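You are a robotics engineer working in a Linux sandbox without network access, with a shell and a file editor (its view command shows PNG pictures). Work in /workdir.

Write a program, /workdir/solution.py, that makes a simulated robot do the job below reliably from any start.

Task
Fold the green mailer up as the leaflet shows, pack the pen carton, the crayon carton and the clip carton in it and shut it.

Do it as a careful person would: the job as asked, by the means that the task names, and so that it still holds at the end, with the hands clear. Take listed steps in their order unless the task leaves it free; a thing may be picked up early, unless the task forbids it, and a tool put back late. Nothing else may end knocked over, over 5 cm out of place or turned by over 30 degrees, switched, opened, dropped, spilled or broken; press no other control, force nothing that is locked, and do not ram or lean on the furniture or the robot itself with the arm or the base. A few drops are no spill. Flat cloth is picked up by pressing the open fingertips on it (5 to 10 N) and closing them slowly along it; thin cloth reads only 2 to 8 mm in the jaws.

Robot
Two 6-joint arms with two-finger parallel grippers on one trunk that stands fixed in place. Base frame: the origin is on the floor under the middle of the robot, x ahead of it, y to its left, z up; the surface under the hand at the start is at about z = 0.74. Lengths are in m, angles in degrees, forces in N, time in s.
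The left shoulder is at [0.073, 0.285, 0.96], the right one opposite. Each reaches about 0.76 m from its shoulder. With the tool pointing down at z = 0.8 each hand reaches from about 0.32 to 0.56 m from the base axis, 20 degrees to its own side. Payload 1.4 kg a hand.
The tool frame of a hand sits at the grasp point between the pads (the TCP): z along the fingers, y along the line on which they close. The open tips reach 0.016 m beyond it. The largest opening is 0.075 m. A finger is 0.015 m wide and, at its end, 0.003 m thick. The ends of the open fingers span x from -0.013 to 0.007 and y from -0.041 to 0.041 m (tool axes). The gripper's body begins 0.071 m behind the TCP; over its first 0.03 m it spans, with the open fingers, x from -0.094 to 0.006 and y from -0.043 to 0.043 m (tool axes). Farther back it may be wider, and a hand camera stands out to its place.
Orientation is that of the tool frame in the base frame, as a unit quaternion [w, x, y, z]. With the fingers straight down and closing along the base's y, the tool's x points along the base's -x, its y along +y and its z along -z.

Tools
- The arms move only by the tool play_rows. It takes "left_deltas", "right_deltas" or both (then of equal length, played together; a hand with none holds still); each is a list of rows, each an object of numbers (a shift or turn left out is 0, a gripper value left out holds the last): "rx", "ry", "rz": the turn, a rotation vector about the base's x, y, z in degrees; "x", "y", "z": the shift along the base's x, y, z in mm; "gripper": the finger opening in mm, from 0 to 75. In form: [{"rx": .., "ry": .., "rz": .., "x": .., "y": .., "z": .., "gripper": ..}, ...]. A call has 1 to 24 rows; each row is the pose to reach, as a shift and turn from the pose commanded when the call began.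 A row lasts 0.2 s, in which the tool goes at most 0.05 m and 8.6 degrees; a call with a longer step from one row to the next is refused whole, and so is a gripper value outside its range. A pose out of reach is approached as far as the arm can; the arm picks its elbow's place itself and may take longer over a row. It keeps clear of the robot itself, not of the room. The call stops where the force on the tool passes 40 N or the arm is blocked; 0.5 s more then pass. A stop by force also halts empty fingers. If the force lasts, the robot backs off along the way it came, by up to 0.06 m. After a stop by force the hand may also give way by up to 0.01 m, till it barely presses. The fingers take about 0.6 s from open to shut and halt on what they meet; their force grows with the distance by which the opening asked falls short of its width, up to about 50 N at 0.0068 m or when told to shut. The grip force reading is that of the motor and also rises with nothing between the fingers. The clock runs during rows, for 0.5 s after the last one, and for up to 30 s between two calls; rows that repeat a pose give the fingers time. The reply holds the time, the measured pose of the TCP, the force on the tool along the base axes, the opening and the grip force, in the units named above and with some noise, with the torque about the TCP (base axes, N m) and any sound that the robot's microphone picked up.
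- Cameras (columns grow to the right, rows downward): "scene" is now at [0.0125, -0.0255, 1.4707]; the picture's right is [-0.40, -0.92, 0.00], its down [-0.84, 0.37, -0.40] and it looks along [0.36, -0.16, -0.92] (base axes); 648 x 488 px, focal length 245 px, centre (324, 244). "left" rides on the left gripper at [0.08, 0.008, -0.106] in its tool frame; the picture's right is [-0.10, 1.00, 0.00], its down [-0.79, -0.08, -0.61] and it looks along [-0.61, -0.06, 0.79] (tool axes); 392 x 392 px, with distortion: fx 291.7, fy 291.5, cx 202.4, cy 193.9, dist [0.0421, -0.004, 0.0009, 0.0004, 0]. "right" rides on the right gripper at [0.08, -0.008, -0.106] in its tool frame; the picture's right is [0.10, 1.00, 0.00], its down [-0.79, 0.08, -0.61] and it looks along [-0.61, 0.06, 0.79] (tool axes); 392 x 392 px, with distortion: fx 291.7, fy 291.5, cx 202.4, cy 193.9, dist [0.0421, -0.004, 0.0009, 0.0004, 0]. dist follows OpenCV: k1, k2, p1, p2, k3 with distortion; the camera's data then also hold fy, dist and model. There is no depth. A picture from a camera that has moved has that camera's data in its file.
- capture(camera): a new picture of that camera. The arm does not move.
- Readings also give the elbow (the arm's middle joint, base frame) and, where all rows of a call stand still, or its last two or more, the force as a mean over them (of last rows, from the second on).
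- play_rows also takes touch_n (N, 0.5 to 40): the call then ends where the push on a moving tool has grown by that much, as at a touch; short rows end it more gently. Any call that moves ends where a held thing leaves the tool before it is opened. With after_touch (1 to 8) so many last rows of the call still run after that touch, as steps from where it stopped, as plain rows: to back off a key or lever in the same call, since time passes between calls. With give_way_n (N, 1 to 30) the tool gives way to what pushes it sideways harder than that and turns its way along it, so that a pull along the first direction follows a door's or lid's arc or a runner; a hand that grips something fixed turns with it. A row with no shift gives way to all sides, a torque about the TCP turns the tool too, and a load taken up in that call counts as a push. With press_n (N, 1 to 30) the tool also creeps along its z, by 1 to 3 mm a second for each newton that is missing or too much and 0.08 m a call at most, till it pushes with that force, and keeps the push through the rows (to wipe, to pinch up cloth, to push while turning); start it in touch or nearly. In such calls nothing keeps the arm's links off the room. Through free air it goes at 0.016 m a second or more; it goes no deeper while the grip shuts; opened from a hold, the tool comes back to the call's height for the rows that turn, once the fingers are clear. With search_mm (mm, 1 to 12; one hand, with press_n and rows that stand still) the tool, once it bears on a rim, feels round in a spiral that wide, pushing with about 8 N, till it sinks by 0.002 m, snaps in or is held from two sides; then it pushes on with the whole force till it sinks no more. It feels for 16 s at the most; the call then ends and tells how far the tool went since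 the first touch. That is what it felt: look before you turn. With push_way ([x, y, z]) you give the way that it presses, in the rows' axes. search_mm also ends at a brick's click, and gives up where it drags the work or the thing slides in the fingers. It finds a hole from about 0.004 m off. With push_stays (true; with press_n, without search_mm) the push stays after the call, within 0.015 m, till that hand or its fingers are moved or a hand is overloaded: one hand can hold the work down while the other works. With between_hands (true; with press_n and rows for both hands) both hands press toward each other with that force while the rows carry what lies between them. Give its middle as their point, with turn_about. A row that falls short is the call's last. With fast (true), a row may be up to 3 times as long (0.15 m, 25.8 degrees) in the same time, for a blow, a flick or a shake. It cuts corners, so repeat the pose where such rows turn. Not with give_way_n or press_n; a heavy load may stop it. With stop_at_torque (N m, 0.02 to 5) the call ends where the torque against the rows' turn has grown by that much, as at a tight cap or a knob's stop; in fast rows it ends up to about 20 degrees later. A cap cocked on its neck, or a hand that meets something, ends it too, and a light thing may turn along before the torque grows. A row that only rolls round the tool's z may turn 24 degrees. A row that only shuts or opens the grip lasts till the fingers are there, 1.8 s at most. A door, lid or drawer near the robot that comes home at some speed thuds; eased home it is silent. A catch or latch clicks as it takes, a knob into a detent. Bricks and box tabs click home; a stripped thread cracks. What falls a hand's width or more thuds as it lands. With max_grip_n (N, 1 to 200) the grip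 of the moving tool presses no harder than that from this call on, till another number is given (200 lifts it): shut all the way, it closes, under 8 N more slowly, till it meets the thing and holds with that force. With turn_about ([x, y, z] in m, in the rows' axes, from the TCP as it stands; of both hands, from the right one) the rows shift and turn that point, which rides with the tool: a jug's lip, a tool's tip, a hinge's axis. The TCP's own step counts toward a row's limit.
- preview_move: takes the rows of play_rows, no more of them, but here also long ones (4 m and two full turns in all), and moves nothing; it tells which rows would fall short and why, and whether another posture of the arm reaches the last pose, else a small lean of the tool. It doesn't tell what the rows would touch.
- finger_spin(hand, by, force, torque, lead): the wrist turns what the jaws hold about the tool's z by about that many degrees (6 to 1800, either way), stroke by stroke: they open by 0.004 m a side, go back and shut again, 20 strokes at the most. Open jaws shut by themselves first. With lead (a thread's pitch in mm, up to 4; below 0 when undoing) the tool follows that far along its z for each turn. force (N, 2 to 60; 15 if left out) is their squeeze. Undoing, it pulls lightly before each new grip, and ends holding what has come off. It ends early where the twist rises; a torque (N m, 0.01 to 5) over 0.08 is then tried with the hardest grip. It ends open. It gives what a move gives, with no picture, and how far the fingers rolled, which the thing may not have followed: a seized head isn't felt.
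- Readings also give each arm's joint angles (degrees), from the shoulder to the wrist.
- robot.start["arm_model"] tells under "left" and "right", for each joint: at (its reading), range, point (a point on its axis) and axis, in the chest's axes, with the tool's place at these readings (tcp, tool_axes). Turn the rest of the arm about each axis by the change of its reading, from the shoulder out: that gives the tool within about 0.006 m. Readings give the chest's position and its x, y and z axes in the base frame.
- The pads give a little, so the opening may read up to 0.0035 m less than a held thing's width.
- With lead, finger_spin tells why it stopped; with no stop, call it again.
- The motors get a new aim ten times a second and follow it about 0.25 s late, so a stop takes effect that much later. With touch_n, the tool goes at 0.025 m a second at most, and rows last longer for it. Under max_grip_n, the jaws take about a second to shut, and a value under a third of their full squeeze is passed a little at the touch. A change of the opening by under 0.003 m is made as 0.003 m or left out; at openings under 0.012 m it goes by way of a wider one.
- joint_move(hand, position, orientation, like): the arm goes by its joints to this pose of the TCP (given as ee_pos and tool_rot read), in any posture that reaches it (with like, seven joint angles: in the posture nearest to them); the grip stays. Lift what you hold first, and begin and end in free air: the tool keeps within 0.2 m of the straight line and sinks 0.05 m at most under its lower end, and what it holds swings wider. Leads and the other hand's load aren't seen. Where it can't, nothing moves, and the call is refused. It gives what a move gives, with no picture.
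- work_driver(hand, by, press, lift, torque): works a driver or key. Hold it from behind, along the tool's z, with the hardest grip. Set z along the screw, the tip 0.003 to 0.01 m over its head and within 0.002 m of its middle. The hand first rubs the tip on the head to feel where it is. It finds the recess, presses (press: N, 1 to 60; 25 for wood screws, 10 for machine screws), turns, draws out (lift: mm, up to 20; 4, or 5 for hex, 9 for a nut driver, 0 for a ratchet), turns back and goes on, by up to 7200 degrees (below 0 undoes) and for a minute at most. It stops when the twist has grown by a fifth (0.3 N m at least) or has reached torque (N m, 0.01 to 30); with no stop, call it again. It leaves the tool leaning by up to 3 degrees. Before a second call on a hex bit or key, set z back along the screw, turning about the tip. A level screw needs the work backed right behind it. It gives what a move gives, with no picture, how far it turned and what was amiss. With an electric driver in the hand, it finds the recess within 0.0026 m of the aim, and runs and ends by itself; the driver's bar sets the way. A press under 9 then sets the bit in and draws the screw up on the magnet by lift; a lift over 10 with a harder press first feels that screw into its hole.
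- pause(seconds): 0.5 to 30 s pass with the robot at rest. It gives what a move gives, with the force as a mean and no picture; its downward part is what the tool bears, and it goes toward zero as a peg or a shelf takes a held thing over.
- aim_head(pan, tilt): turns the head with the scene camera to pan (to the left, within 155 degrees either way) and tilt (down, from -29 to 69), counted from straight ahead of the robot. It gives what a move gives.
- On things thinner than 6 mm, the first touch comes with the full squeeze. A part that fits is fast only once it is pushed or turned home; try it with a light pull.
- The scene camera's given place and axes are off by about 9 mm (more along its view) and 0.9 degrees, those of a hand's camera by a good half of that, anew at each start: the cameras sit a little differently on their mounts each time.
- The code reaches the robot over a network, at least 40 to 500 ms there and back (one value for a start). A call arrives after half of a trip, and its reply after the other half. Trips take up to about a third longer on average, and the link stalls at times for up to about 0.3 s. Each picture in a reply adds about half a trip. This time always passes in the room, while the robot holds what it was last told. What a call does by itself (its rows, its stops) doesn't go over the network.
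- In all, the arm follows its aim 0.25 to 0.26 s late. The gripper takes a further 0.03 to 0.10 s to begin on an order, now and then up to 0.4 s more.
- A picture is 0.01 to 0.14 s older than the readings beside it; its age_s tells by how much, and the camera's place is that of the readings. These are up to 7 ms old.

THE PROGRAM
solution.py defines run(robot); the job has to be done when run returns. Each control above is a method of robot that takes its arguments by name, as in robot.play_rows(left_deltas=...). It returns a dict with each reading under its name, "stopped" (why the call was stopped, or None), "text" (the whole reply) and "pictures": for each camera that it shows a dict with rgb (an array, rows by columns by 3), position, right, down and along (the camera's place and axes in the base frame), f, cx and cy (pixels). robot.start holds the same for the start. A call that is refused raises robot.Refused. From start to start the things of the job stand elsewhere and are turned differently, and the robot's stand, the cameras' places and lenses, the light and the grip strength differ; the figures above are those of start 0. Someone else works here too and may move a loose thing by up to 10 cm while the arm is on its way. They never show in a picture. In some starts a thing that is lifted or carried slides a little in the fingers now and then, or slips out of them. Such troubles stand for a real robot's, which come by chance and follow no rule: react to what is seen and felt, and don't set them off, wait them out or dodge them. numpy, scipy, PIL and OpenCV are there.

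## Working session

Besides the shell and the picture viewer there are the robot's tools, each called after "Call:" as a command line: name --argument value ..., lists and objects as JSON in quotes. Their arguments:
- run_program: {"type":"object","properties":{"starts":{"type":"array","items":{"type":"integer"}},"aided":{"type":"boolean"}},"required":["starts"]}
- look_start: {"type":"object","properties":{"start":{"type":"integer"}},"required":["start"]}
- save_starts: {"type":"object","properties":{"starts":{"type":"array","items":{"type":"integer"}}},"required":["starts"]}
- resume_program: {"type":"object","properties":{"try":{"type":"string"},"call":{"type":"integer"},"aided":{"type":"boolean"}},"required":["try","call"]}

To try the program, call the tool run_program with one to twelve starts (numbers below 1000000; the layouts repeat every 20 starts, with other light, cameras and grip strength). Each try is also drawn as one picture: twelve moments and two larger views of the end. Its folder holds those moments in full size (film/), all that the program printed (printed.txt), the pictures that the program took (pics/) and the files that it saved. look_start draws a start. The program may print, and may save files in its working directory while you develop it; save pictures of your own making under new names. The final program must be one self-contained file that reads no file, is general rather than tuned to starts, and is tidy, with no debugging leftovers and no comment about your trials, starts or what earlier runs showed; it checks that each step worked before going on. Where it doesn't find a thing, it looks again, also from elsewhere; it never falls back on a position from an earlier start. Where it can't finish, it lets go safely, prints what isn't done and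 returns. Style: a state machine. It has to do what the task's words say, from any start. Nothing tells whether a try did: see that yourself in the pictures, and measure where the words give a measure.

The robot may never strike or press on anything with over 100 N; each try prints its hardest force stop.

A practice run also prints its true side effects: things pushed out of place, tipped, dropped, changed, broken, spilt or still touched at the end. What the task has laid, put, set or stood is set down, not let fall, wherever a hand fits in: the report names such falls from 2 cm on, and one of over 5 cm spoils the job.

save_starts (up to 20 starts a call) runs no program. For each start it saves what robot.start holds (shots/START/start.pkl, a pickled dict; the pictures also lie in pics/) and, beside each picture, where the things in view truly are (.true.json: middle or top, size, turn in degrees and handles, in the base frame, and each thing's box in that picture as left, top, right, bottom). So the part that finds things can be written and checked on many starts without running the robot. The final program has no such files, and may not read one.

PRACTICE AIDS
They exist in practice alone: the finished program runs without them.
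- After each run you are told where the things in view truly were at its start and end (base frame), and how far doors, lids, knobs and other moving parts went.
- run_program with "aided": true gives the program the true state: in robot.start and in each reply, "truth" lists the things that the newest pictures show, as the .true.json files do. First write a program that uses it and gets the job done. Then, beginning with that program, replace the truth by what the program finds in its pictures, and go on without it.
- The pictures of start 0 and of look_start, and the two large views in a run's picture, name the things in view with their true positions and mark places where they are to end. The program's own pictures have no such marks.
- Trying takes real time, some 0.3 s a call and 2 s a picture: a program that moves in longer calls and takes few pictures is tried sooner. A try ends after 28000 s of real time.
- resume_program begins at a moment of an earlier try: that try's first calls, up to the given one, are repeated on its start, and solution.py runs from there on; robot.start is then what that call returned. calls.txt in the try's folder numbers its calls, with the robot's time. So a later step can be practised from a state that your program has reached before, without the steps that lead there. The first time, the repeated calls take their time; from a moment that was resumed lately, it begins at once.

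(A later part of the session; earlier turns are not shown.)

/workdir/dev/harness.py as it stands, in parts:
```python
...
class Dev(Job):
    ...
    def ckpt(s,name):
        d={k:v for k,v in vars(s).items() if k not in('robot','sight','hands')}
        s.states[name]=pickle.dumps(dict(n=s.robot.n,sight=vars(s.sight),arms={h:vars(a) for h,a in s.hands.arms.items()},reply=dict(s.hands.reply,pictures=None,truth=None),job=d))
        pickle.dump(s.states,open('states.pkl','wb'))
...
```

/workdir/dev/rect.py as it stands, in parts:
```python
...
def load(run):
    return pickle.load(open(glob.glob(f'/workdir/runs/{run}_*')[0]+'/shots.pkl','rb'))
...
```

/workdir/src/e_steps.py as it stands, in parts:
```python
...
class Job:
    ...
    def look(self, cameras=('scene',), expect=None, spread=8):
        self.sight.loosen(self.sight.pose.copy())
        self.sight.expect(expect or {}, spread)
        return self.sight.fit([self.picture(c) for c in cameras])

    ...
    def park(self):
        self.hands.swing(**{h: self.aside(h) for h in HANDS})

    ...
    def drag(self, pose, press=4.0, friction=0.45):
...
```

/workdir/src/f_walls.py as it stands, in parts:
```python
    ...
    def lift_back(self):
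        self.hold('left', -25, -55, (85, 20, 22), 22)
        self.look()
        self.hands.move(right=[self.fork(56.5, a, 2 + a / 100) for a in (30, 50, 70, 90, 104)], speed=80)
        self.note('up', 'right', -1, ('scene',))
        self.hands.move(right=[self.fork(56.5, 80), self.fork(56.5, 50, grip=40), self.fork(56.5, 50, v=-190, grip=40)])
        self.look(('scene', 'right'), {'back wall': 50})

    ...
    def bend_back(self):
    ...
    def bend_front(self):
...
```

```bash
cd /workdir && cat src/f_walls.py src/g_sides.py
```

```text
    # -- front and back wall

    def free_wing(self):
        """Peel the right lid wing up a little, so that a finger can get under it."""
        self.hold('left', 188, 40, (80, 25, 20), 18, (0, -2.5))
        axes = lean('right', 0, 10, 10)
        self.hands.swing(right=Goal((190, -165, 80), axes, 60, -1))
        self.look(('scene', 'right'))
        tip, finger = self.peel('right', (194, -154.5), (0, 1), 62, axes, 60)
        self.hands.move(right=[Goal(p, axes, 60, finger) for p in (tip, (194, -162, tip[2]))], speed=80)
        self.look(('scene', 'right'), {'right lid wing': 14})

    @staticmethod
    def fork(hinge, angle, force=0.0, v=-101, grip=20):
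        """The right hand's lower finger under the lid, which is raised about this hinge."""
        p, n = on_wall(hinge, angle, 172 - hinge, v)
        way = blend(angle, (0, 0.15, 0.82, -0.55), (45, 0, 0.87, -0.5))
        return Goal(p + 2 * n, pointing(way, np.cross(n, way)), grip, -1, force * n)

    def scoop(self):
        axes = self.fork(0, 0).axes
        self.hands.swing(right=Goal((178, -190, 60), axes, 36, -1))
        self.hands.move(right=Goal((178, -176, 12), axes, 36, -1))
        self.hands.move(right=Goal((178, -168, 4), axes, 36, -1), speed=25)
        self.hands.move(right=Goal((172, -103, 6), axes, 20, -1), speed=60)
        self.note('under', 'right', -1)

    def crease_front(self):
        """With the front wall held down, lift all the rest, so that the wall stays raised."""
        self.hold('left', -95, 20, (72, 0, 25), 16)
        self.look()
        self.hands.move(right=[self.fork(-56.5, a, 1.5) for a in (10, 25, 45, 66)])
        self.note('up', 'right', -1, ('scene',))
        self.hands.move(right=[self.fork(-56.5, a) for a in (45, 25, 12)])
        self.unhold('left')
        self.look(('scene',), {'front wall': 22})

    def lift_back(self):
        self.hold('left', -25, -55, (85, 20, 22), 22)
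        self.look()
        self.hands.move(right=[self.fork(56.5, a, 2 + a / 100) for a in (30, 50, 70, 90, 104)], speed=80)
        self.note('up', 'right', -1, ('scene',))
        self.hands.move(right=[self.fork(56.5, 80), self.fork(56.5, 50, grip=40), self.fork(56.5, 50, v=-190, grip=40)])
        self.look(('scene', 'right'), {'back wall': 50})

    @staticmethod
    def behind_back(angle, force=0.0, v=-58, radius=68, ahead=0.0):
        p, n = on_wall(56.5, angle, radius, v)
        way = blend(angle, (40, 0.03, 0.9, -0.4), (90, -0.25, 0.8, -0.52), (130, -0.33, 0.67, -0.67)) + (ahead, 0, 0)
        return Goal(p - 7 * n, pointing(way, np.cross(UP, way)), 0, 0, force * (n + 0.2 * vec(n[2], 0, -n[0])))

    def flatten(self, goal):
        """Press a wall that is far over to its stop, so that it springs back to almost upright."""
        self.hands.move(right=goal, speed=60)
        self.note('steep', 'right', goal.finger, ('scene',))
        self.hands.press('right', 24 * unit(goal.force))
        self.note('flat', 'right', goal.finger, ('scene',))
        self.hands.ease('right')
        self.hands.resync('right')
        self.note('eased', 'right', goal.finger, ('scene',))

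    def bend_back(self):
        start, push = self.sight.angles['back wall'], self.behind_back

        def pushing(angle, extra=0.0):
            return push(angle, extra + blend(angle, (start, 0), (108, 2.5), (120, 6), (135, 8), (160, 9))[0])

        def steep(angle, down):
            p, n = on_wall(56.5, angle, 66, -52)
            way = vec(-0.22, 0.6, -0.77)
            return Goal(p - 5 * n, pointing(way, np.cross(UP, way)), 0, 0, down * vec(-0.25, 0, -1))
        self.hands.swing(right=push(start, 0, -205, 85, 0.17))
        self.hands.move(right=[push(start - 14, 0, -170, 72, 0.15), push(start - 14)], speed=80)
        self.hands.move(right=[pushing(a) for a in (70, 90, 108)])
        self.sweep('right', pushing, 108, 138, step=11)
        self.flatten(steep(141, 10))
        self.hands.move(right=[steep(140, 4), push(125), push(100), push(72), push(60, 0, -180, 80, 0.2)])
        self.unhold('left')
        self.park()
        self.look(('scene', 'left', 'right'), {'back wall': 84, 'lid': -15, 'left back ear': -27, 'right back ear': -27})

    def bend_front(self):
        self.hold('left', 29, 25, (72, 8, 25), 24, (-2, 0))
        self.look()
        start = self.sight.angles['front wall']
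        depth = min(73 * np.sin(np.radians(start)) - 4, 16)

        def push(angle, extra=None, back=0, up=0):
            p, n = on_wall(-56.5, 180 - angle, 73, -68)
            n, out = -n, unit(p - vec(-56.5, -68, BOARD / 2))
            axes = lean('right', 90, *blend(angle, (20, 18, 18), (45, 25, 20), (90, 30, 25)))
            way = axes[:, 2] if axes[:, 2] @ n < 0 else -out
            normal, inward = blend(angle, (start, 0, 2.5), (start + 15, 2.5, 3.5), (50, 3.6, 2.5), (70, 4, 0),
                                   (100, 4.5, -0.5), (135, 7, -1.2), (150, 9, -1.5))
            force = 0 * n if extra is None else (normal + extra) * n - inward * out
            return Goal(p - 1.5 * n + depth * way - vec(back, 0, -up), axes, blend(angle, (45, 50), (90, 34))[0], 1, force)
        self.hands.swing(right=push(start, back=10, up=50))
        self.hands.move(right=push(start, back=10), speed=60)
        self.hands.move(right=[push(start), push(start, 0)], speed=50)
        self.note('engaged', 'right', 1)
        self.hands.move(right=[push(a, 0) for a in np.linspace(start, 90, 9)[1:]])
        self.note('up', 'right', 1, ('scene', 'right'))
        self.sweep('right', push, 90, 143, step=14)

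        def on_top(angle, down):
            p, n = on_wall(-56.5, 180 - angle, 60, -68)
            return Goal(p + 2 * n, lean('right', 90, 24, 25), 34, 1, down * vec(0.2, 0, -1))
        self.flatten(on_top(142, 10))
        self.hands.move(right=[on_top(140, 4), on_top(115, 0), push(85), push(72, back=20)])
        self.hands.move(right=push(72, back=20, up=70))
        self.unhold('left')
        self.park()
        self.look(('scene', 'left', 'right'), {'front wall': 84, 'left front ear': -27, 'right front ear': -27})

    # -- ears and side walls

    @staticmethod
    def on_ear(hand, wall, angle, extra=None, radius=34, clear=3):
        """From the side, one finger against an ear's outer face and the other beyond its wall."""
        ear, ahead = f'{hand} {wall} ear', 1 if wall == 'back' else -1
        p, R = ride(ear, {f'{wall} wall': 86, ear: angle}, mirrored(hand, ahead * 94, 100 + radius, -clear), np.eye(3))
        force = 0 if extra is None else extra + 1 + angle / 80
        p[2] = 40
        return Goal(p, lean(hand, -82, 0, 53), 55, SIDE[hand] * ahead, force * R[:, 2])

    def fold_ear(self, hand, wall):
        """Push an ear round the corner and pinch it flat onto its wall."""
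        def push(angle, extra):
            return self.on_ear(hand, wall, angle, extra)

        def astride(out, grip, inward):
            return Goal(mirrored(hand, ahead * 58, out, 39), outside.axes, grip, -outside.finger,
                        mirrored(hand, 0, -inward, 0))
        ahead, start = 1 if wall == 'back' else -1, self.sight.angles[f'{hand} {wall} ear']
        outside = self.on_ear(hand, wall, start, radius=75, clear=30)
        outside.tip[2] += 25
        self.hands.swing(**{hand: outside})
        self.hands.move(**{hand: [self.on_ear(hand, wall, start, clear=26)]}, speed=80)
        self.note('behind', hand, outside.finger, ('scene',))
        self.hands.move(**{hand: [push(a, 0) for a in np.linspace(start, 90, 6)[1:]]}, speed=80)
        self.note('in', hand, outside.finger, ('scene',))
        self.sweep(hand, push, 90, 126, step=36)
        self.hands.move(**{hand: [astride(80, 25, 2.5), astride(80, 5, 1), astride(80, 5, 0)]}, speed=30)
        self.note('pinched', hand, -outside.finger, ('scene', hand))
        self.hands.move(**{hand: [astride(84, 30, 0), astride(92, 45, 0), astride(135, 45, 0)]}, speed=50)

    def nudge_wall(self, hand, wall):
        """Folding an ear drags its wall outward; push the wall back up."""
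        ahead = 1 if wall == 'back' else -1

        def push(angle, out, force=0.0):
            p, n = on_wall(56.5, angle, 42, SIDE[hand] * out)
            mirror = vec(ahead, 1, 1)
            return Goal((p - 7 * n) * mirror, lean(hand, -78, 2 - 5 * ahead, 40), 0, 0, force * n * mirror)
        start = self.sight.angles[f'{wall} wall'] - 20
        outside = push(start, 150)
        outside.tip[2] += 25
        self.hands.swing(**{hand: outside})
        self.hands.move(**{hand: [push(start, 80), push(70, 80, 1), push(86, 80, 3)]}, speed=80)
        self.note('nudged', hand, 0, ('scene',))
        self.hands.move(**{hand: [push(60, 80), push(45, 80), outside]}, speed=80)

    @staticmethod
    def on_side(hand, outer, top, out):
        """A point on the outer face of an inner wall, and the direction into that face."""
        angles = {f'{hand} outer wall': outer, f'{hand} wall top': top * 0.4, f'{hand} inner wall': top * 0.6}
        p, R = ride(f'{hand} inner wall', angles, mirrored(hand, -8, out, 0), np.eye(3))
        return p, R[:, 2]

    def free_side(self, hand):
        inward, axes = mirrored(hand, 0, -1, 0), lean(hand, 0, 8, 10)
        self.hands.swing(**{hand: Goal(mirrored(hand, 0, 262, 80), axes, 60, SIDE[hand])})
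        self.look(('scene', hand))
        tip, finger = self.peel(hand, mirrored(hand, 0, 252, 0)[:2], inward[:2], 72, axes, 60, top=60, push=5.5)
        self.hands.move(**{hand: [Goal(p, axes, 60, finger) for p in (tip, mirrored(hand, 0, 265, tip[2]))]}, speed=80)

    def roll_side(self, hand):
        """Raise the outer wall and lay the inner wall over the ears, ending astride of both."""
        finger = -SIDE[hand]

        def push(outer, top, tilt, grip, force):
            p, n = self.on_side(hand, outer, top, 229)
            return Goal(p - 3 * n * (outer < 80), lean(hand, 0, 15, tilt), grip, finger, force * n)
        under = [Goal(mirrored(hand, -8, w, z), lean(hand, 0, 15, 45), 0) for w, z in ((280, 60), (262, 15), (232, 14))]
        self.hands.swing(**{hand: under[0]})
        self.hands.move(**{hand: under[1:]})
        steps = ((3, 48, 45, 0, 1), (12, 66, 45, 25, 1.5), (32, 72, 45, 60, 1.5), (52, 74, 45, 75, 1.5),
                 (72, 78, 42, 72, 2), (90, 92, 30, 62, 2))
        self.hands.move(**{hand: [push(*step) for step in steps] + [self.astride(hand, 45, 14, 52)]}, speed=80)
        self.note('astride', hand, -finger, ('scene',))

    @staticmethod
    def astride(hand, z, tilt, grip, down=0):
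        return Goal(mirrored(hand, -8, 106, z), lean(hand, 0, 15, tilt), grip, SIDE[hand], -down * UP)

    def draw_walls(self, hand):
        """Stand both end walls upright by the top edges of this side's two ears."""
        axes = lean(hand, -80, 0, 50)

        def on(out, z, grip, down):
            return Goal(mirrored(hand, 0, out, z), axes, grip, 0, -down * UP)
        self.hands.swing(**{hand: on(92, 120, 75, 0)})
        self.hands.move(**{hand: on(92, 82, 75, 0)})
        self.hands.move(**{hand: [on(92, 72, 75, 0), on(92, 70, 75, 9)]}, speed=25)
        self.note('on ears', hand, 0, ('scene', hand))
        for step in ((88, 67, 55, 10), (82, 63, 35, 10), (78, 58, 18, 10)):
            self.hands.move(**{hand: [on(*step)] * 2}, speed=25)
            self.note(str(step), hand, 0, ('scene',))
```

```bash
cd /workdir && cat src/c_sight.py && cat dev/harness.py dev/mk2.py dev/chk.py dev/show.py dev/z1.py dev/z13.py dev/z7.py
```

```text
# -------------------------------------------------------------------- seeing

class View:
    """One picture, with the pose of its camera as last estimated."""

    def __init__(self, name, picture, joints):
        self.name, self.joints = name, joints
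        self.rgb = cv2.GaussianBlur(np.asarray(picture['rgb'], np.float32), (0, 0), 0.6)
        self.focal = vec(picture['f'], picture.get('fy', picture['f']))
        self.centre = vec(picture['cx'], picture['cy'])
        self.k1, self.k2 = picture['dist'][:2] if 'dist' in picture else (0, 0)
        axes = np.c_[picture['right'], picture['down'], picture['along']]
        self.given = Rotation.from_matrix(axes).as_matrix(), 1000 * vec(*picture['position'])
        self.R, self.eye = self.given
        self.slack = np.zeros(6)
        r, g, b = self.rgb.transpose(2, 0, 1)
        self.light = (r + g + b) / 3
        self.green = (g - (2 * r + b) / 3) / (r + g + b + 20)

    def project(self, points):
        local = (points - self.eye) @ self.R
        xy = local[..., :2] / np.maximum(local[..., 2:], 1)
        r2 = np.minimum((xy ** 2).sum(-1, keepdims=True), 3)
        return xy * (1 + self.k1 * r2 + self.k2 * r2 ** 2) * self.focal + self.centre

    def rays(self, pixels):
        bent = xy = (pixels - self.centre) / self.focal
        for _ in range(3):
            r2 = np.minimum((xy ** 2).sum(-1, keepdims=True), 3)
            xy = bent / (1 + self.k1 * r2 + self.k2 * r2 ** 2)
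        return np.concatenate([xy, np.ones_like(xy[..., :1])], -1) @ self.R.T

    def inside(self, pixels, margin=0):
        size = vec(*self.light.shape[::-1])
        return ((pixels > margin) & (pixels < size - 1 - margin)).all(-1)

    @staticmethod
    def sample(image, pixels):
        return map_coordinates(image, [pixels[..., 1], pixels[..., 0]], order=1, mode='nearest')


class Sight:
    """Joint estimate of the cameras' and arms' errors and of the mailer's state.

    The mailer's outline is matched to the pictures. That calibrates the robot
    while the blank lies flat, and afterwards tracks its pose and its creases.
    """
    SCENE, POSE, FOLDS = slice(0, 6), slice(30, 33), slice(33, 33 + len(HINGES))
    JOINTS = {'left': slice(6, 12), 'right': slice(18, 24)}
    MOUNT = {'left': slice(12, 18), 'right': slice(24, 30)}
    SLACK = np.r_[[1.5] * 3, np.radians([0.4] * 3)]
    GREEN = 0.045

    def __init__(self, start):
        arm = np.r_[np.radians([1.2, 3, 3, 3.5, 2, 2.5]), [5] * 3, np.radians([0.5] * 3)]
        spread = np.r_[[8] * 3, np.radians([0.7] * 3), arm, arm, 1, 1, 0.01, [0.05] * len(HINGES)]
        self.x, self.cov = np.zeros(len(spread)), np.diag(spread ** 2)
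        self.mount = {}
        for hand in HANDS:
            R_cam, eye = View(hand, start['pictures'][hand], None).given
            p, R = read_pose(start, hand)
            self.mount[hand] = R.T @ R_cam, R.T @ (eye - p)

    @property
    def pose(self):
        return self.x[self.POSE]

    @property
    def angles(self):
        return dict(zip(HINGES, self.x[self.FOLDS]))

    def shape(self):
        return Shape(self.pose, self.angles)

    def offsets(self, hand):
        return self.x[self.JOINTS[hand]]

    def reset(self, index, value, spread):
        self.x[index] = value
        self.cov[index, :] = self.cov[:, index] = 0
        self.cov[index, index] = spread ** 2

    def expect(self, angles, spread):
        for name, angle in angles.items():
            self.reset(self.FOLDS.start + HINGES.index(name), angle, spread)

    def loosen(self, pose):
        for i, spread in enumerate((15, 15, 0.1)):
            self.reset(self.POSE.start + i, pose[i], spread)

    def view(self, name, picture, joints):
        """A View, with the joint angles that belong to a hand camera's given pose."""
        view = View(name, picture, dict(joints))
        if name in HANDS:
            R = view.given[0] @ self.mount[name][0].T
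            view.joints[name] = inverse(name, view.given[1] - R @ self.mount[name][1], R, joints[name])[0]
        self.place(view)
        return view

    def place(self, view):
        """Set the view's camera pose; return its twists by state and by slack."""
        twists = np.zeros((len(self.x), 6))
        if view.name == 'scene':
            e = self.x[self.SCENE]
            view.R, view.eye = spin(e[3:]) @ view.given[0], view.given[1] + e[:3]
            twists[self.SCENE] = np.vstack([twist_along(np.eye(3)), twist_about(np.eye(3), view.eye)])
            return twists, np.zeros((6, 6))
        hand, e = view.name, self.x[self.MOUNT[view.name]]
        p, R, points, axes = forward(hand, view.joints[hand] + self.offsets(hand))
        p, R = p + view.slack[:3], spin(view.slack[3:]) @ R
        view.R, view.eye = R @ spin(e[3:]) @ self.mount[hand][0], p + R @ (self.mount[hand][1] + e[:3])
        view.tool = p, R
        twists[self.JOINTS[hand]] = twist_about(axes, points)
        twists[self.MOUNT[hand]] = np.vstack([twist_along(R.T), twist_about(R.T, view.eye)])
        return twists, np.vstack([twist_along(np.eye(3)), twist_about(np.eye(3), p)])

    def hidden(self, view):
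        """Mask of the pixels in which the arms may stand."""
        mask = np.zeros(view.light.shape, np.uint8)
        for hand in HANDS:
            if hand == view.name:
                continue
            p, R, joints, _ = forward(hand, view.joints[hand] + self.offsets(hand))
            links = [(joints[1], joints[2], 55), (joints[2], joints[3], 50), (joints[3], joints[4], 45),
                     (joints[4], p + R @ vec(-44, 0, -85), 52), (p + R @ vec(-30, 0, -60), p, 22),
                     (p + R @ vec(0, 0, -100), p + R @ vec(80, 0, -106), 18)]
            for a, b, radius in links:
                for point in np.linspace(a, b, 14):
                    depth = (point - view.eye) @ view.R[:, 2]
                    if depth > 60:
                        at = np.clip(view.project(point), -2000, 2000).astype(int)
                        cv2.circle(mask, tuple(at.tolist()), int(view.focal[0] * radius / depth), 1, -1)
        return mask

    # -- matching the outline

    def match(self, view, shape, reach):
        """Look for the outline within `reach` mm of where the shape puts it.

        Gives, per edge point found: its panel, the miss in px, and the miss's
        gradient by a twist of that point.
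        """
        points, out, normal = shape.edges()
        pixels = view.project(points)
        depth = (points - view.eye) @ view.R[:, 2]
        tangent = unit(view.project(points + np.cross(normal, out)) - pixels)
        across = tangent @ vec([0, 1], [-1, 0])
        slope = np.stack([((view.project(points + e) - pixels) * across).sum(1) for e in np.eye(3)], 1)
        sign = np.sign((slope * out).sum(1))[:, None]
        across, slope = across * sign, slope * sign
        lean = (slope * normal).sum(1)
        points = points + normal * np.sign(lean)[:, None] * BOARD / 2
        pixels, rim = view.project(points), np.abs(lean) * BOARD
        keep = np.flatnonzero(view.inside(pixels, 4) & (depth > 60))
        keep = keep[view.mask[pixels[keep, 1].astype(int), pixels[keep, 0].astype(int)] == 0]
        for px in (1.5, 4):
            keep = keep[shape.hit(view.eye, view.rays(pixels[keep] + px * across[keep]))[0] < 0]
        keep = keep[shape.hit(view.eye, view.rays(pixels[keep] - (rim[keep, None] + 2) * across[keep]))[0] >= 0]
        if not len(keep):
            return np.zeros(0, int), np.zeros(0), np.zeros((0, 6)), 0
        limit = np.clip(reach * view.focal[0] / depth[keep], 2, 40)
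        steps = np.arange(-np.ceil(limit.max()) - 1, limit.max() + 1.5, 0.5)
        line = pixels[keep, None] + steps[None, :, None] * across[keep, None]

        def along(image, shift):
            return view.sample(image, line + np.reshape(shift, (-1, 1, 1)) * across[keep, None])
        rise = along(view.light, 0.6) - along(view.light, -0.6)
        plausible = ((along(view.green, -2 - rim[keep]) > self.GREEN) & (along(view.green, 2) < self.GREEN)
                     & (np.abs(steps) <= limit[:, None]) & view.inside(line, 3))
        best = np.clip(np.argmax(rise * plausible, 1), 1, len(steps) - 2)
        rows = np.arange(len(keep))
        a, b, c = (rise[rows, best + k] for k in (-1, 0, 1))
        found = plausible[rows, best] & (b > 5) & (b >= a) & (b >= c)
        miss = steps[best] + 0.25 * (a - c) / np.minimum(a - 2 * b + c, -1e-6)
        wrench = np.hstack([slope, np.cross(points, slope)])[keep]
        return EDGE_PANEL[keep][found], miss[found], wrench[found], len(keep)

    def fit(self, views, reaches=(14, 10, 7, 5, 4, 3, 3)):
        """Update the estimate from these views; gives the share of outline that fits."""
        n, prior = len(self.x), self.x.copy()
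        weight = np.zeros((n + 6 * len(views),) * 2)
        weight[:n, :n] = np.linalg.inv(self.cov)
        weight[n:, n:] = np.diag(np.tile(self.SLACK, len(views)) ** -2)
        for view in views:
            self.place(view)
            view.mask = self.hidden(view)
        for reach in reaches:
            shape = self.shape()
            pose_twists, fold_twists = shape.twists()
            H = weight.copy()
            g = weight @ np.r_[prior - self.x, -np.ravel([v.slack for v in views])]
            fitting = sought = 0
            for k, view in enumerate(views):
                twists, slack_twists = self.place(view)
                panel, miss, wrench, count = self.match(view, shape, reach)
                J = np.zeros((len(miss), len(H)))
                J[:, :n] = -wrench @ twists.T
                J[:, n + 6 * k:n + 6 * k + 6] = -wrench @ slack_twists.T
                J[:, self.POSE] = wrench @ pose_twists.T
                J[:, self.FOLDS] = wrench @ fold_twists.T * CARRIERS[panel]
                scale = np.maximum(np.linalg.norm(wrench[:, :3], axis=1) * reach / 4, 0.4)
                w = 1 / (1 + (miss / scale) ** 2) / (2 * scale) ** 2
                H += J.T @ (J * w[:, None])
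                g += J.T @ (w * miss)
                view.fitting = fitting_here = int((np.abs(miss) < 2 * scale).sum())
                view.sought = count
                fitting, sought = fitting + fitting_here, sought + count
            step = np.linalg.solve(H, g)
            self.x += step[:n]
            for k, view in enumerate(views):
                view.slack += step[n + 6 * k:n + 6 * k + 6]
        self.cov = np.linalg.inv(H)[:n, :n]
        for view in views:
            self.place(view)
        return fitting / max(sought, 30)

    def search(self, view, yaws, cell=4.0):
        """Coarse pose of the mailer, by laying its outline over the table's green."""
        xs, ys = np.meshgrid(np.arange(-100, 1000, cell), np.arange(-700, 700, cell), indexing='ij')
        grid = np.stack([xs, ys, np.full_like(xs, TABLE_Z)], -1)
        pixels = view.project(grid)
        light, green = view.sample(view.light, pixels), view.sample(view.green, pixels) > self.GREEN
        seen = view.inside(pixels) & (view.sample(self.hidden(view), pixels) == 0)
        bare = ~green & (light > 0.6 * np.percentile(light[seen], 85))
        evidence = np.float32(seen * (green * 1.0 - bare))
        rays, pad, best = grid.reshape(-1, 3) - view.eye, 60, (-np.inf, None)
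        for yaw in yaws:
            cover = Shape((*self.pose[:2], yaw), self.angles).hit(view.eye, rays)[0] >= 0
            score = cv2.matchTemplate(np.pad(evidence, pad), np.float32(cover.reshape(xs.shape)), cv2.TM_CCORR)
            shift = (vec(*np.unravel_index(score.argmax(), score.shape)) - pad) * cell
            best = max(best, (score.max() / cover.sum(), vec(*self.pose[:2] + shift, yaw)), key=lambda b: b[0])
        return best

    def fit_fingertips(self, hand, views, opening):
        """Correct a hand camera's mount by where its own fingertips show."""
        view = views[0]
        image = np.median([v.rgb[..., 1] for v in views], 0)
        self.place(view)
        tips = np.array([view.tool[0] + view.tool[1] @ vec(5, s * (opening / 2 + 1.5), 16) for s in (-1, 1)])
        seen = [find_fingertip(image, guess) for guess in view.project(tips)]
        if any(pixel is None for pixel in seen):
            return False
        prior, part = self.x.copy(), self.MOUNT[hand]
        for _ in range(3):
            twists = self.place(view)[0][part]
            J = np.zeros((4, len(self.x)))
            for i, tw in enumerate(twists):
                moved = tips - 1e-3 * (tw[:3] + np.cross(tw[3:], tips))
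                J[:, part.start + i] = (view.project(moved) - view.project(tips)).ravel() / 1e-3
            miss = (seen - view.project(tips)).ravel() + J @ (self.x - prior)
            gain = self.cov @ J.T @ np.linalg.inv(J @ self.cov @ J.T + 0.6 ** 2 * np.eye(4))
            self.x = prior + gain @ miss
        self.cov -= gain @ J @ self.cov
        return True


def find_fingertip(image, guess, half=34):
    """The upper end of the dark finger near a guessed pixel, or None."""
    x0, y0 = np.round(guess).astype(int) - half
    window = cv2.resize(np.float32(image[y0:y0 + 2 * half + 12, x0:x0 + 2 * half]), None, fx=4, fy=4)
    ground, finger = np.median(window[:half * 2]), np.percentile(window, 4)
    _, labels, stats, _ = cv2.connectedComponentsWithStats(np.uint8(window < (ground + finger) / 2))
    rooted = [i for i in np.unique(labels[-1]) if i and stats[i, cv2.CC_STAT_TOP] > 0]
    if not rooted or ground - finger < 15:
        return None
    rows, cols = np.nonzero(labels == max(rooted, key=lambda i: stats[i, cv2.CC_STAT_AREA]))
    top = rows < rows.min() + 8
    return vec(x0, y0) + (vec(cols[top].mean(), rows.min()) + 0.5) / 4 - 0.5


import pickle
np.set_printoptions(precision=1,suppress=True,linewidth=170)
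class Count:
    def __init__(s,r): s.r=r;s.n=0;s.start=r.start;s.Refused=r.Refused;s.truth={};s.log=[]
    def __getattr__(s,k):
        def f(**kw):
            s.n+=1;r=getattr(s.r,k)(**kw)
            if k=='capture':
                for t in r.get('truth',[]): s.truth[t['name'].replace('green mailer ','')]=t
            elif k!='preview_move':
                s.truth={}
                odd={a:b for a,b in r.items() if a not in s.start and 'allow' not in a and 'mean' not in a and 'pressing' not in a and a not in('truth','stops so far','stopped','text','pictures')}
                if odd: print('  !!',s.n,str(odd)[:230])
            return r
        return f
AB=lambda n:''.join(w[0] for w in n.split()) if n!='lid' else 'lid'
class Dev(Job):
    states={};shots=[];verbose=True
    def ckpt(s,name):
        d={k:v for k,v in vars(s).items() if k not in('robot','sight','hands')}
        s.states[name]=pickle.dumps(dict(n=s.robot.n,sight=vars(s.sight),arms={h:vars(a) for h,a in s.hands.arms.items()},reply=dict(s.hands.reply,pictures=None,truth=None),job=d))
        pickle.dump(s.states,open('states.pkl','wb'))
    def picture(s,c):
        r=s.robot.capture(camera=c);p=r['pictures'][c];j=s.hands.joints()
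        s.shots.append(dict(n=s.robot.n,name=c,pic=p,joints=j,truth=r.get('truth'),x=s.sight.x.copy(),cov=s.sight.cov.copy(),mount=s.sight.mount,grip={h:s.hands.opening(h) for h in HANDS}))
        return s.sight.view(c,p,j)
    def tr(s): return {n:t['now'] for n,t in s.robot.truth.items() if 'now' in t}
    def tline(s):
        b=s.robot.truth.get('green mailer')
        return ' '.join(f'{AB(n)}={a:.0f}' for n,a in sorted(s.tr().items()) if abs(a)>1.5)+(f" @{b['centre'][0]*1000:.0f},{b['centre'][1]*1000:.0f},{b['yaw']+90:.0f}"+(f" tilt{b['tilt']}" if b['tilt'] else '') if b else '')
    def note(s,tag,hand,finger=0,cams=None):
        if not s.verbose: return
        for c in cams or (hand,): s.picture(c)
        print(tag,s.tline(),'|',hand[0],s.hands.tip(hand,finger),'F',s.felt(hand),f'g{s.hands.opening(hand):.0f}')
    def felt(s,hand):
        H=s.hands;q=read_joints(H.reply,hand);qc=inverse(hand,*H.arms[hand].cmd,q)[0];p,R,P,A=forward(hand,q)
        w=1/(JOINT_DRAG*JOINT_STIFFNESS);J=np.cross(A,p+R@TIP-P)
        return H.frame()[1].T@np.linalg.lstsq(J*w[:,None],(qc-q)*JOINT_STIFFNESS*w,rcond=None)[0]
    def tlook(s,tag,cams=('scene',),kw=None):
        "pose from the pictures, angles from the truth"
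        V=[s.picture(c) for c in cams];s.sight.expect({n:a for n,a in s.sight.angles.items()},3);s.sight.expect(kw or {},8);s.sight.expect(s.tr(),0.5);s.sight.loosen(s.sight.pose.copy());f=s.sight.fit(V,(20,14,10,7,5,4,3,3))
        print(tag,s.tline(),'| est',s.sight.pose*[1,1,57.3],round(f,2),' '.join(f'{AB(n)}~{a:.0f}' for n,a in s.sight.angles.items() if n not in s.tr() and abs(a)>2))
    def look(s,cameras=('scene',),expect=None,spread=8):
        if AIDED: return s.tlook('  look',cameras,expect)
        return Job.look(s,cameras,expect,spread)
AIDED=True
def run(robot):
    r=Count(robot)
    if STATE:
        d=pickle.loads(STATE);r.n=d['n'];r.start=d['reply']
        j=Dev.__new__(Dev);j.robot=r;j.sight=Sight.__new__(Sight);vars(j.sight).update(d['sight']);j.hands=Hands(r,j.sight);vars(j).update(d['job'])
        for h in HANDS: vars(j.hands.arms[h]).update(d['arms'][h])
    else: j=Dev(r)
    try: job(j)
    except Trouble as e: print('TROUBLE',e)
    finally: pickle.dump(j.shots,open('shots.pkl','wb'))

def frame(z,x):
    z=unit(vec(*z));x=vec(*x);x=unit(x-z*(x@z));return np.c_[x,np.cross(z,x),z]
def preview(j,**paths):
    "paths: hand -> list of (tip, axes); short rows are returned"
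    H=j.hands;d={}
    for h,P in paths.items():
        d[h+'_deltas']=[];c=H.arms[h].cmd
        for tip,R in P:
            p,R=forward(h,H.posture(h,Goal(tip,R,0)))[:2]
            d[h+'_deltas'].append(dict(zip(('x','y','z','rx','ry','rz'),np.r_[p-c[0],np.degrees(rotvec(R@c[1].T))].tolist())))
    return j.robot.preview_move(**d)
import sys,glob,pickle
a=sys.argv[1:]
src=''.join(open(f).read() for f in sorted(glob.glob('src/*.py'))+['dev/harness.py',f'dev/{a[0]}.py'])
st=None
if len(a)>1:
    run=glob.glob(f'runs/{a[1]}*')[0];st=pickle.load(open(run+'/states.pkl','rb'))[a[2]];print('resume',run.split('/')[1],pickle.loads(st)['n'])
open('solution.py','w').write(src+f'\nSTATE={st!r}\n')
exec(open('/workdir/dev/base.py').read())
KO=np.load('/workdir/dev/ko.npy')
KN='tip f1 f2 corner corner rail root motor cam stalk J5m l5 J4 fore fore elbow'.split()
def frames(hand,q):
    s=-SIDE[hand];local=vec([0,0,s],[0,1,0],[0,1,0],[0,1,0],[s,0,0],[0,0,s]);R,t=np.eye(3),vec(60,-300*s,960);F=[]
    for at,axis,angle in zip(JOINT_AT,local,q-JOINT_ZERO):
        p=R@at+t;R=R@spin(axis*angle);t=p-R@at;F.append((R,p))
    F.append((R,R@TCP_AT+t));return F
def spheres(h,q):
    F=frames(h,q);return np.array([F[int(k[0])][0]@k[1:4]+F[int(k[0])][1] for k in KO])
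def cloud(w):
    P=[];T=[]
    for s in (-1,1):
        for d in np.arange(0,97,4.):
            xm=max(-7-.8*d,-73)
            for x in np.linspace(xm,7,2+int((7-xm)/6)):
                for y in (max(0,.25*(d-50)),3+.28*d*(1-.5*(7-x)/(7-xm))): P.append((x,s*(w/2+y),16-d));T.append('f%+d'%s if d>14 else 'tip%+d'%s)
    for x in np.linspace(-94,6,11):
        for y in np.linspace(-43,43,9):
            for z in (-71,-100): P.append((x,y,z));T.append('body')
    for s in (-1,1):
        for x in (-60,-30,5): P.append((x,s*(w/2+32),-108));T.append('root')
    for a in np.radians(np.arange(0,360,30)):
        for z in (-115,-135,-160): P.append((-44+33*np.cos(a),33*np.sin(a),z));T.append('motor')
    for x in (66,94):
        for y in (-22,22):
            for z in (-100,-125): P.append((x,y,z));T.append('cam')
    for x in (20,40,60): P.append((x,0,-120));T.append('cam')
    return np.array(P),np.array(T)
from scipy.ndimage import distance_transform_edt
DM=[distance_transform_edt(PANEL_MAP!=i)/2 for i in range(len(NAMES))]
AB=lambda n:''.join(w[0] for w in n.split()) if n not in('lid','base') else n
def fake(pose):
    H=Hands.__new__(Hands);S=Sight.__new__(Sight);S.x=np.zeros(60);S.x[S.POSE]=pose[0],pose[1],np.radians(pose[2]);H.sight=S;return H
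def check(tag,angles,pose=(380,-30,0),near=12,**goals):
    H=fake(pose);o,A=H.frame();sp={};out=f'{tag}:';fr=fold_frames(angles)
    for h,g in goals.items():
        try: q=H.posture(h,g)
        except Trouble as e: out+=f' [{h[0]} IK {str(e)[-36:]}]';continue
        pt=TIP+vec(0,g.finger*g.grip/2,0);p,R,P,Ax=forward(h,q);J=np.cross(Ax,p+R@pt-P)
        qc=q+J@(A@g.force)/JOINT_STIFFNESS;sp[h]=[spheres(h,q),spheres(h,qc)]
        lim=np.degrees(np.minimum(np.minimum(q,qc)-JOINT_MIN,JOINT_MAX-np.maximum(q,qc)));lim[2]=min(lim[2],np.degrees(q[2])-35)
        body=min(np.maximum(s[:,0]-163,s[:,2]-842).__sub__(KO[:,4]).min() for s in sp[h])
        C,T=cloud(g.grip);X=(p+C@R.T-o)@A;hits={}
        for i,n in enumerate(NAMES):
            L=(X-fr[n][1])@fr[n][0];c=np.clip(np.round(L[:,:2]*2+700),0,1399).astype(int)
            d=np.hypot(DM[i][c[:,1],c[:,0]],np.maximum(np.abs(L[:,2]-1.5)-1.5,0))
            if abs(fr[n][0][2,2])>.999 and fr[n][1][2]<1: continue
            for part in set(T):
                m=d[T==part].min()
                if m<near: hits[f'{part}>{AB(n)}']=m
        low={part:X[T==part,2].min() for part in('cam','body','root','motor')};lp=min(low,key=low.get)
        out+=f' [{h[0]}'+(f' J{lim.argmin()+1}lim{lim.min():.0f}' if lim.min()<12 else '')+(f' robot{body:.0f}' if body<40 else '')+(f' {lp}z{low[lp]:.0f}' if low[lp]<35 else '')+''.join(f' {k}:{v:.0f}' for k,v in sorted(hits.items()))+']'
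    if len(sp)==2:
        gs=[(np.linalg.norm(a[:,None]-b,axis=-1)-KO[:,4][:,None]-KO[:,4]).min() for a in sp['left'] for b in sp['right']]
        out+=f' gap {gs[0]:.0f}/{min(gs):.0f}'
        a,b=sp['left'][np.argmin(gs)//2],sp['right'][np.argmin(gs)%2];k=(np.linalg.norm(a[:,None]-b,axis=-1)-KO[:,4][:,None]-KO[:,4]).argmin();out+=f' ({KN[k//len(KO)]}-{KN[k%len(KO)]})'
    print(out)
import sys,glob,json
from PIL import Image,ImageDraw
# show.py [run] [first] [last] : contact sheet of a run's pictures, scene cropped about the mailer
runs=sorted(glob.glob('runs/*'),key=lambda s:int(s.split('/')[1].split('_')[0]))
a=sys.argv[1:]
run=runs[-1] if not a or a[0]=='-' else glob.glob(f'runs/{a[0]}_*')[0]
fs=[f for f in sorted(glob.glob(run+'/pics/*.png')) if '/000_' not in f]
if len(a)>1: fs=eval('fs['+a[1]+']') if ':' in a[1] else [fs[int(i)] for i in a[1].split(',')]
import numpy as np
S=int(a[2]) if len(a)>2 else 440
cols=min(len(fs),max(1,1800//S));ims=[]
for f in fs:
    im=Image.open(f).convert('RGB')
    if im.width==im.height: im=im.rotate(180)
    else:
        c=json.load(open(f.replace('.png','.json')));X=np.array([0.37,0,0.8])-c['position'];z=X@c['along']
        u=c['cx']+c['f']*(X@c['right'])/z;v=c['cy']+c['f']*(X@c['down'])/z;r=c['f']*0.36
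        im=im.crop((int(u-r),int(v-r),int(u+r),int(v+r)))
    im=im.resize((S,S),Image.LANCZOS);ImageDraw.Draw(im).text((3,3),f.split('/')[-1],fill=(255,0,0));ims.append(im)
W=Image.new('RGB',(cols*S,((len(ims)+cols-1)//cols)*S))
for j,im in enumerate(ims): W.paste(im,((j%cols)*S,(j//cols)*S))
W.save('v/a.png');print(run,len(fs))
def job(j):
    j.drag((355,-35,0));j.park();j.look();j.ckpt('drag')
    j.free_wing();j.ckpt('wing')
    j.scoop();j.unhold('left');j.ckpt('under')
    j.crease_front();j.ckpt('creased')
    j.lift_back();j.ckpt('lifted')
    j.bend_back();j.ckpt('back')
def job(j):
    j.bend_back();j.ckpt('back')
    j.drag((385,-35,0));j.park();j.look();j.ckpt('dragged')
    j.bend_front();j.ckpt('front')
def job(j):
    H=j.hands
    for h in ('left','right'):
        o=OTHER[h]
        j.hold(o,0,45,(80,5,25),20,(0,2*SIDE[h]));j.look()
        for w in ('front','back'):
            j.verbose=False;j.fold_ear(h,w);j.verbose=True;j.look(('scene',h),{f'{h} {w} ear':72})
        if h=='left': j.unhold(o);j.park()
    j.ckpt('ears')
    j.free_side('right');j.look(('scene','right'),{'right wall top':4,'right inner wall':27});j.ckpt('freed')
    j.roll_side('right');j.unhold('left');j.ckpt('astride')
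    j.look(('scene',),{'right outer wall':90,'right wall top':16,'right inner wall':95})
    j.draw_walls('left');j.ckpt('drawn')
```

Call:
resume_program --try "039_start8" --call 95 --aided true

```text
start 8: the program ran to its end; ended at 151 s after 2 calls; force stops 1, the hardest at 40 N; side effects: pen mailer is still touched; pen mailer right back ear is still touched; pen mailer right dust is still touched; picture: runs/054_start8/film.png
truly, at the start (base frame, m): green mailer middle [0.373, -0.047, 0.741], turned -86.0 degrees; pen carton middle [0.566, 0.187, 0.748], turned -64.0 degrees; green mailer inside top [0.377, -0.047, 0.743], turned -86.0 degrees; crayon carton middle [0.404, 0.281, 0.748], turned -97.0 degrees; clip carton middle [0.422, -0.38, 0.749], turned -116.0 degrees; green mailer right front ear middle [0.291, -0.179, 0.741], turned to -0.0 degrees (shut 90.0, open 0.0); green mailer front wall middle [0.28, -0.054, 0.741], turned to 0.0 degrees (shut 90.0, open 0.0); green mailer right outer wall middle [0.383, -0.187, 0.741], turned to -0.0 degrees (shut 90.0, open 0.0); green mailer right wall top middle [0.386, -0.226, 0.741], turned to 0.0 degrees (shut 90.0, open 0.0); green mailer right inner wall middle [0.389, -0.265, 0.741], turned to 0.0 degrees (shut 90.0, open 0.0); green mailer right back ear middle [0.473, -0.165, 0.741], turned to 0.0 degrees (shut 90.0, open 0.0); green mailer back wall middle [0.466, -0.04, 0.741], turned to -0.0 degrees (shut 90.0, open 0.0); green mailer left front ear middle [0.272, 0.071, 0.741], turned to -0.0 degrees (shut 90.0, open 0.0); green mailer left outer wall middle [0.363, 0.093, 0.741], turned to -0.0 degrees (shut 90.0, open 0.0); green mailer right lid wing middle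 [0.565, -0.152, 0.741], turned to 0.0 degrees (shut 90.0, open 0.0); green mailer left back ear middle [0.455, 0.085, 0.741], turned to 0.0 degrees (shut 90.0, open 0.0)
truly, at the end (base frame, m): green mailer middle [0.368, -0.04, 0.742], turned -85.0 degrees; pen carton middle [0.566, 0.187, 0.748], turned -64.0 degrees; green mailer inside top [0.372, -0.039, 0.743], turned -85.0 degrees; crayon carton middle [0.404, 0.281, 0.748], turned -97.0 degrees; clip carton middle [0.422, -0.38, 0.749], turned -116.0 degrees; green mailer right back ear middle [0.461, -0.157, 0.765], turned to 1.4 degrees (shut 90.0, open 0.0); green mailer right lid wing middle [0.524, -0.142, 0.833], turned to 24.2 degrees (shut 90.0, open 0.0); green mailer front wall middle [0.278, -0.048, 0.755], turned to 20.9 degrees (shut 90.0, open 0.0); green mailer right outer wall middle [0.38, -0.179, 0.742], turned to -0.1 degrees (shut 90.0, open 0.0); green mailer right front ear middle [0.29, -0.172, 0.754], turned to 0.0 degrees (shut 90.0, open 0.0); green mailer back wall middle [0.451, -0.032, 0.766], turned to 41.4 degrees (shut 90.0, open 0.0); green mailer lid middle [0.52, -0.025, 0.825], turned to -1.5 degrees (shut 90.0, open 0.0); green mailer right wall top middle [0.384, -0.219, 0.742], turned to -0.0 degrees (shut 90.0, open 0.0); green mailer right inner wall middle [0.388, -0.258, 0.742], turned to -0.0 degrees (shut 90.0, open 0.0); green mailer tuck flap middle [0.587, -0.019, 0.881], turned to 0.1 degrees (shut 90.0, open 0.0); green mailer left front ear middle [0.267, 0.077, 0.754], turned to 0.1 degrees (shut 90.0, open 0.0)
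truly, parts that move: green mailer right front ear turns from 90 (shut) to 0 (open) degrees: -0 at the start, -0 to -0 on the way, 0 at the end; green mailer front wall turns from 90 (shut) to 0 (open) degrees: 0 at the start, 0 to 20.9 on the way, 20.9 at the end; green mailer right outer wall turns from 90 (shut) to 0 (open) degrees: -0 at the start, -0.1 to 0.6 on the way, -0.1 at the end; green mailer right wall top turns from 90 (shut) to 0 (open) degrees: 0 at the start, 0 to 0 on the way, -0 at the end; green mailer right inner wall turns from 90 (shut) to 0 (open) degrees: 0 at the start, 0 to 0 on the way, -0 at the end; green mailer right back ear turns from 90 (shut) to 0 (open) degrees: 0 at the start, 0 to 1.4 on the way, 1.4 at the end; green mailer back wall turns from 90 (shut) to 0 (open) degrees: -0 at the start, -0 to 44 on the way, 41.4 at the end; green mailer left front ear turns from 90 (shut) to 0 (open) degrees: -0 at the start, -0 to 0.1 on the way, 0.1 at the end
  !! 97 {'stopped in row 12 (left hand)': 'the force on the tool passed its limit at 40 N (the readings are from after the stop); the commanded pose is now the measured one'}
TROUBLE a move was broken off: stopped in row 12 (left hand): the force on the tool passed its limit at 40 N (the readings are from after the stop); the commanded pose is now the measured one
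```

```bash
cd /workdir && ls runs/054_start8 runs/054_start8/film && tail -5 runs/054_start8/calls.txt | cut -c1-300; sed -n 85,100p runs/040_start8/calls.txt | cut -c1-200; git status 2>/dev/null | head -3
```

```text
runs/054_start8:
calls.txt
film
film.png
pics
printed.txt
shots.pkl
solution.py

runs/054_start8/film:
00_144s.png
01_144s.png
02_144s.png
03_144s.png
04_144s.png
05_144s.png
06_151s.png
07_151s.png
08_151s.png
09_151s.png
10_151s.png
11_151s.png
93 144.3 s play_rows
94 144.5 s capture
95 144.8 s capture
96 147.8 s play_rows
97 150.9 s play_rows
85 123.9 s play_rows
86 125.9 s play_rows
87 127.8 s play_rows
88 131.7 s play_rows
89 135.5 s play_rows
90 135.7 s capture
91 140.4 s play_rows
92 140.5 s capture
93 144.3 s play_rows
94 144.5 s capture
95 144.8 s capture
96 147.8 s play_rows
97 150.9 s play_rows
98 152.8 s play_rows
99 153.8 s play_rows
100 154.0 s capture
```

View /workdir/runs/054_start8/film.png

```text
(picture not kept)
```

```bash
cd /workdir && python -c "
import pickle,glob
for r in ('039','040','046','047'):
    S=pickle.load(open(glob.glob(f'runs/{r}*')[0]+'/states.pkl','rb'))
    for k,v in S.items():
        d=pickle.loads(v);rp=d['reply'];print(r,k,d['n'],rp['left_ft_force'],rp['right_ft_force'])
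print(rp['text'][:1500])
"; cat runs/051*/printed.txt | cut -c1-220
```

```text
039 drag 34 [1.2, -0.5, -0.1] [-1.3, -0.2, -0.9]
039 wing 54 [-4.1, 2.6, 18.9] [2.6, 0.2, -0.9]
039 under 69 [0.8, -0.1, 0.1] [1.9, -1.1, -1.0]
039 creased 84 [1.5, -0.2, 0.9] [-0.6, 0.4, 0.1]
039 lifted 95 [-7.1, 6.1, 27.2] [-3.8, 2.3, 0.4]
040 back 126 [0.9, 0.1, -0.4] [3.2, -0.4, -0.6]
040 dragged 133 [2.6, 0.0, 0.0] [0.3, 0.5, -1.6]
040 front 166 [1.8, -0.4, 0.0] [-2.0, 2.1, -0.7]
046 ears 215 [-1.9, 1.2, 17.8] [0.0, 0.5, -0.5]
046 freed 230 [-1.2, 0.9, 18.6] [-1.3, 1.2, 0.4]
046 astride 241 [1.3, 0.3, -0.5] [-1.9, -1.6, 5.4]
046 drawn 254 [-1.9, 0.6, 10.1] [-2.4, -1.6, 4.8]
047 nudged 249 [0.8, -1.3, 0.0] [0.9, 0.1, -1.0]
047 drawn 261 [-2.1, 3.4, 10.0] [1.3, 0.3, 0.1]
time: 383.8
left_ee_pos: [0.3814, 0.0443, 0.8272]
left_tool_rot: [-0.256, -0.601, 0.66, -0.372]
left_ft_force: [-2.1, 3.4, 10.0]
left_torque: [0.14, -0.09, 0.09]
left_gripper_width: 0.0178
left_grasp_force: 0.0
left_joint angles: [17.3, 34.4, 0.0, 131.5, -15.9, 43.1, 115.2]
left_elbow: [0.2209, 0.2499, 1.178]
right_ee_pos: [0.3992, -0.3397, 0.8751]
right_tool_rot: [0.117, -0.022, 0.91, 0.398]
right_ft_force: [1.3, 0.3, 0.1]
right_torque: [-0.03, 0.07, 0.0]
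right_gripper_width: 0.0
right_grasp_force: 39.5
right_joint angles: [-25.0, 35.2, 0.0, 94.1, 61.9, 42.0, -32.8]
right_elbow: [0.2161, -0.373, 1.1758]
left joints allow a turn about the tool's z of: [240.0, 0.0]
chest position: [-0.0, 0.0, 0.96]
chest axes: [[1.0, 0.0, 0.0002], [0.0, 1.0, -0.0001], [-0.0002, 0.0001, 1.0]]
head pan, tilt: [0.0, 61.9]
L on bw=70 fw=147 lfe=-24 rfe=-24 rlw=20 @391,-47,4 | l [-8.9 86.  39.5] F [  1.1  -2.2 -10.4] g0
left20 bw=70 fw=158 lfe=-60 rfe=-62 @391,-47,4 | l [-4.8 89.  26.9] F [-7.   7.3 -8.5] g0
[-0.9, -0.2, 17.7] [-0.5, 0.3, 1.5]
right20 bw=70 fw=158 lfe=-59 rfe=-64 @391,-47,4 | r [  2.8 -63.4  21.8] F [-6.5 -1.1  9.4] g38
[-0.6, -1.7, 19.0] [-1.6, -0.1, 18.5]
left30 bw=70 fw=157 lfe=-51 rfe=-62 @391,-47,4 | l [-10.   92.6  18.2] F [ 24.4 -43.6 -92.9] g0
[-7.7, 4.9, 34.7] [-0.4, 0.3, 21.8]
  !! 202 {'stopped in row 13 (left hand)': 'the force on the tool passed its limit at 40 N (the readings are from after the stop); the commanded pose is now the measured one'}
TROUBLE a move was broken off: stopped in row 13 (left hand): the force on the tool passed its limit at 40 N (the readings are from after the stop); the commanded pose is now the measured one
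```

```bash
cd /workdir && sed -i "s/self.hold('left', -25, -55, (85, 20, 22), 22)/self.hold('left', -25, -55, (85, 20, 22), 19)/; s/self.hold('left', 29, 25, (72, 8, 25), 24, (-2, 0))/self.hold('left', 29, 35, (72, 8, 25), 21, (-2, 0))/" src/f_walls.py && cat > dev/z14.py <<'E'
def job(j):
    j.lift_back();j.ckpt('lifted')
    j.bend_back();j.ckpt('back')
    j.drag((385,-35,0));j.park();j.look();j.ckpt('dragged')
    j.bend_front();j.ckpt('front')
E
python dev/mk2.py z14 039 creased
```

```text
resume 039_start8 84
```

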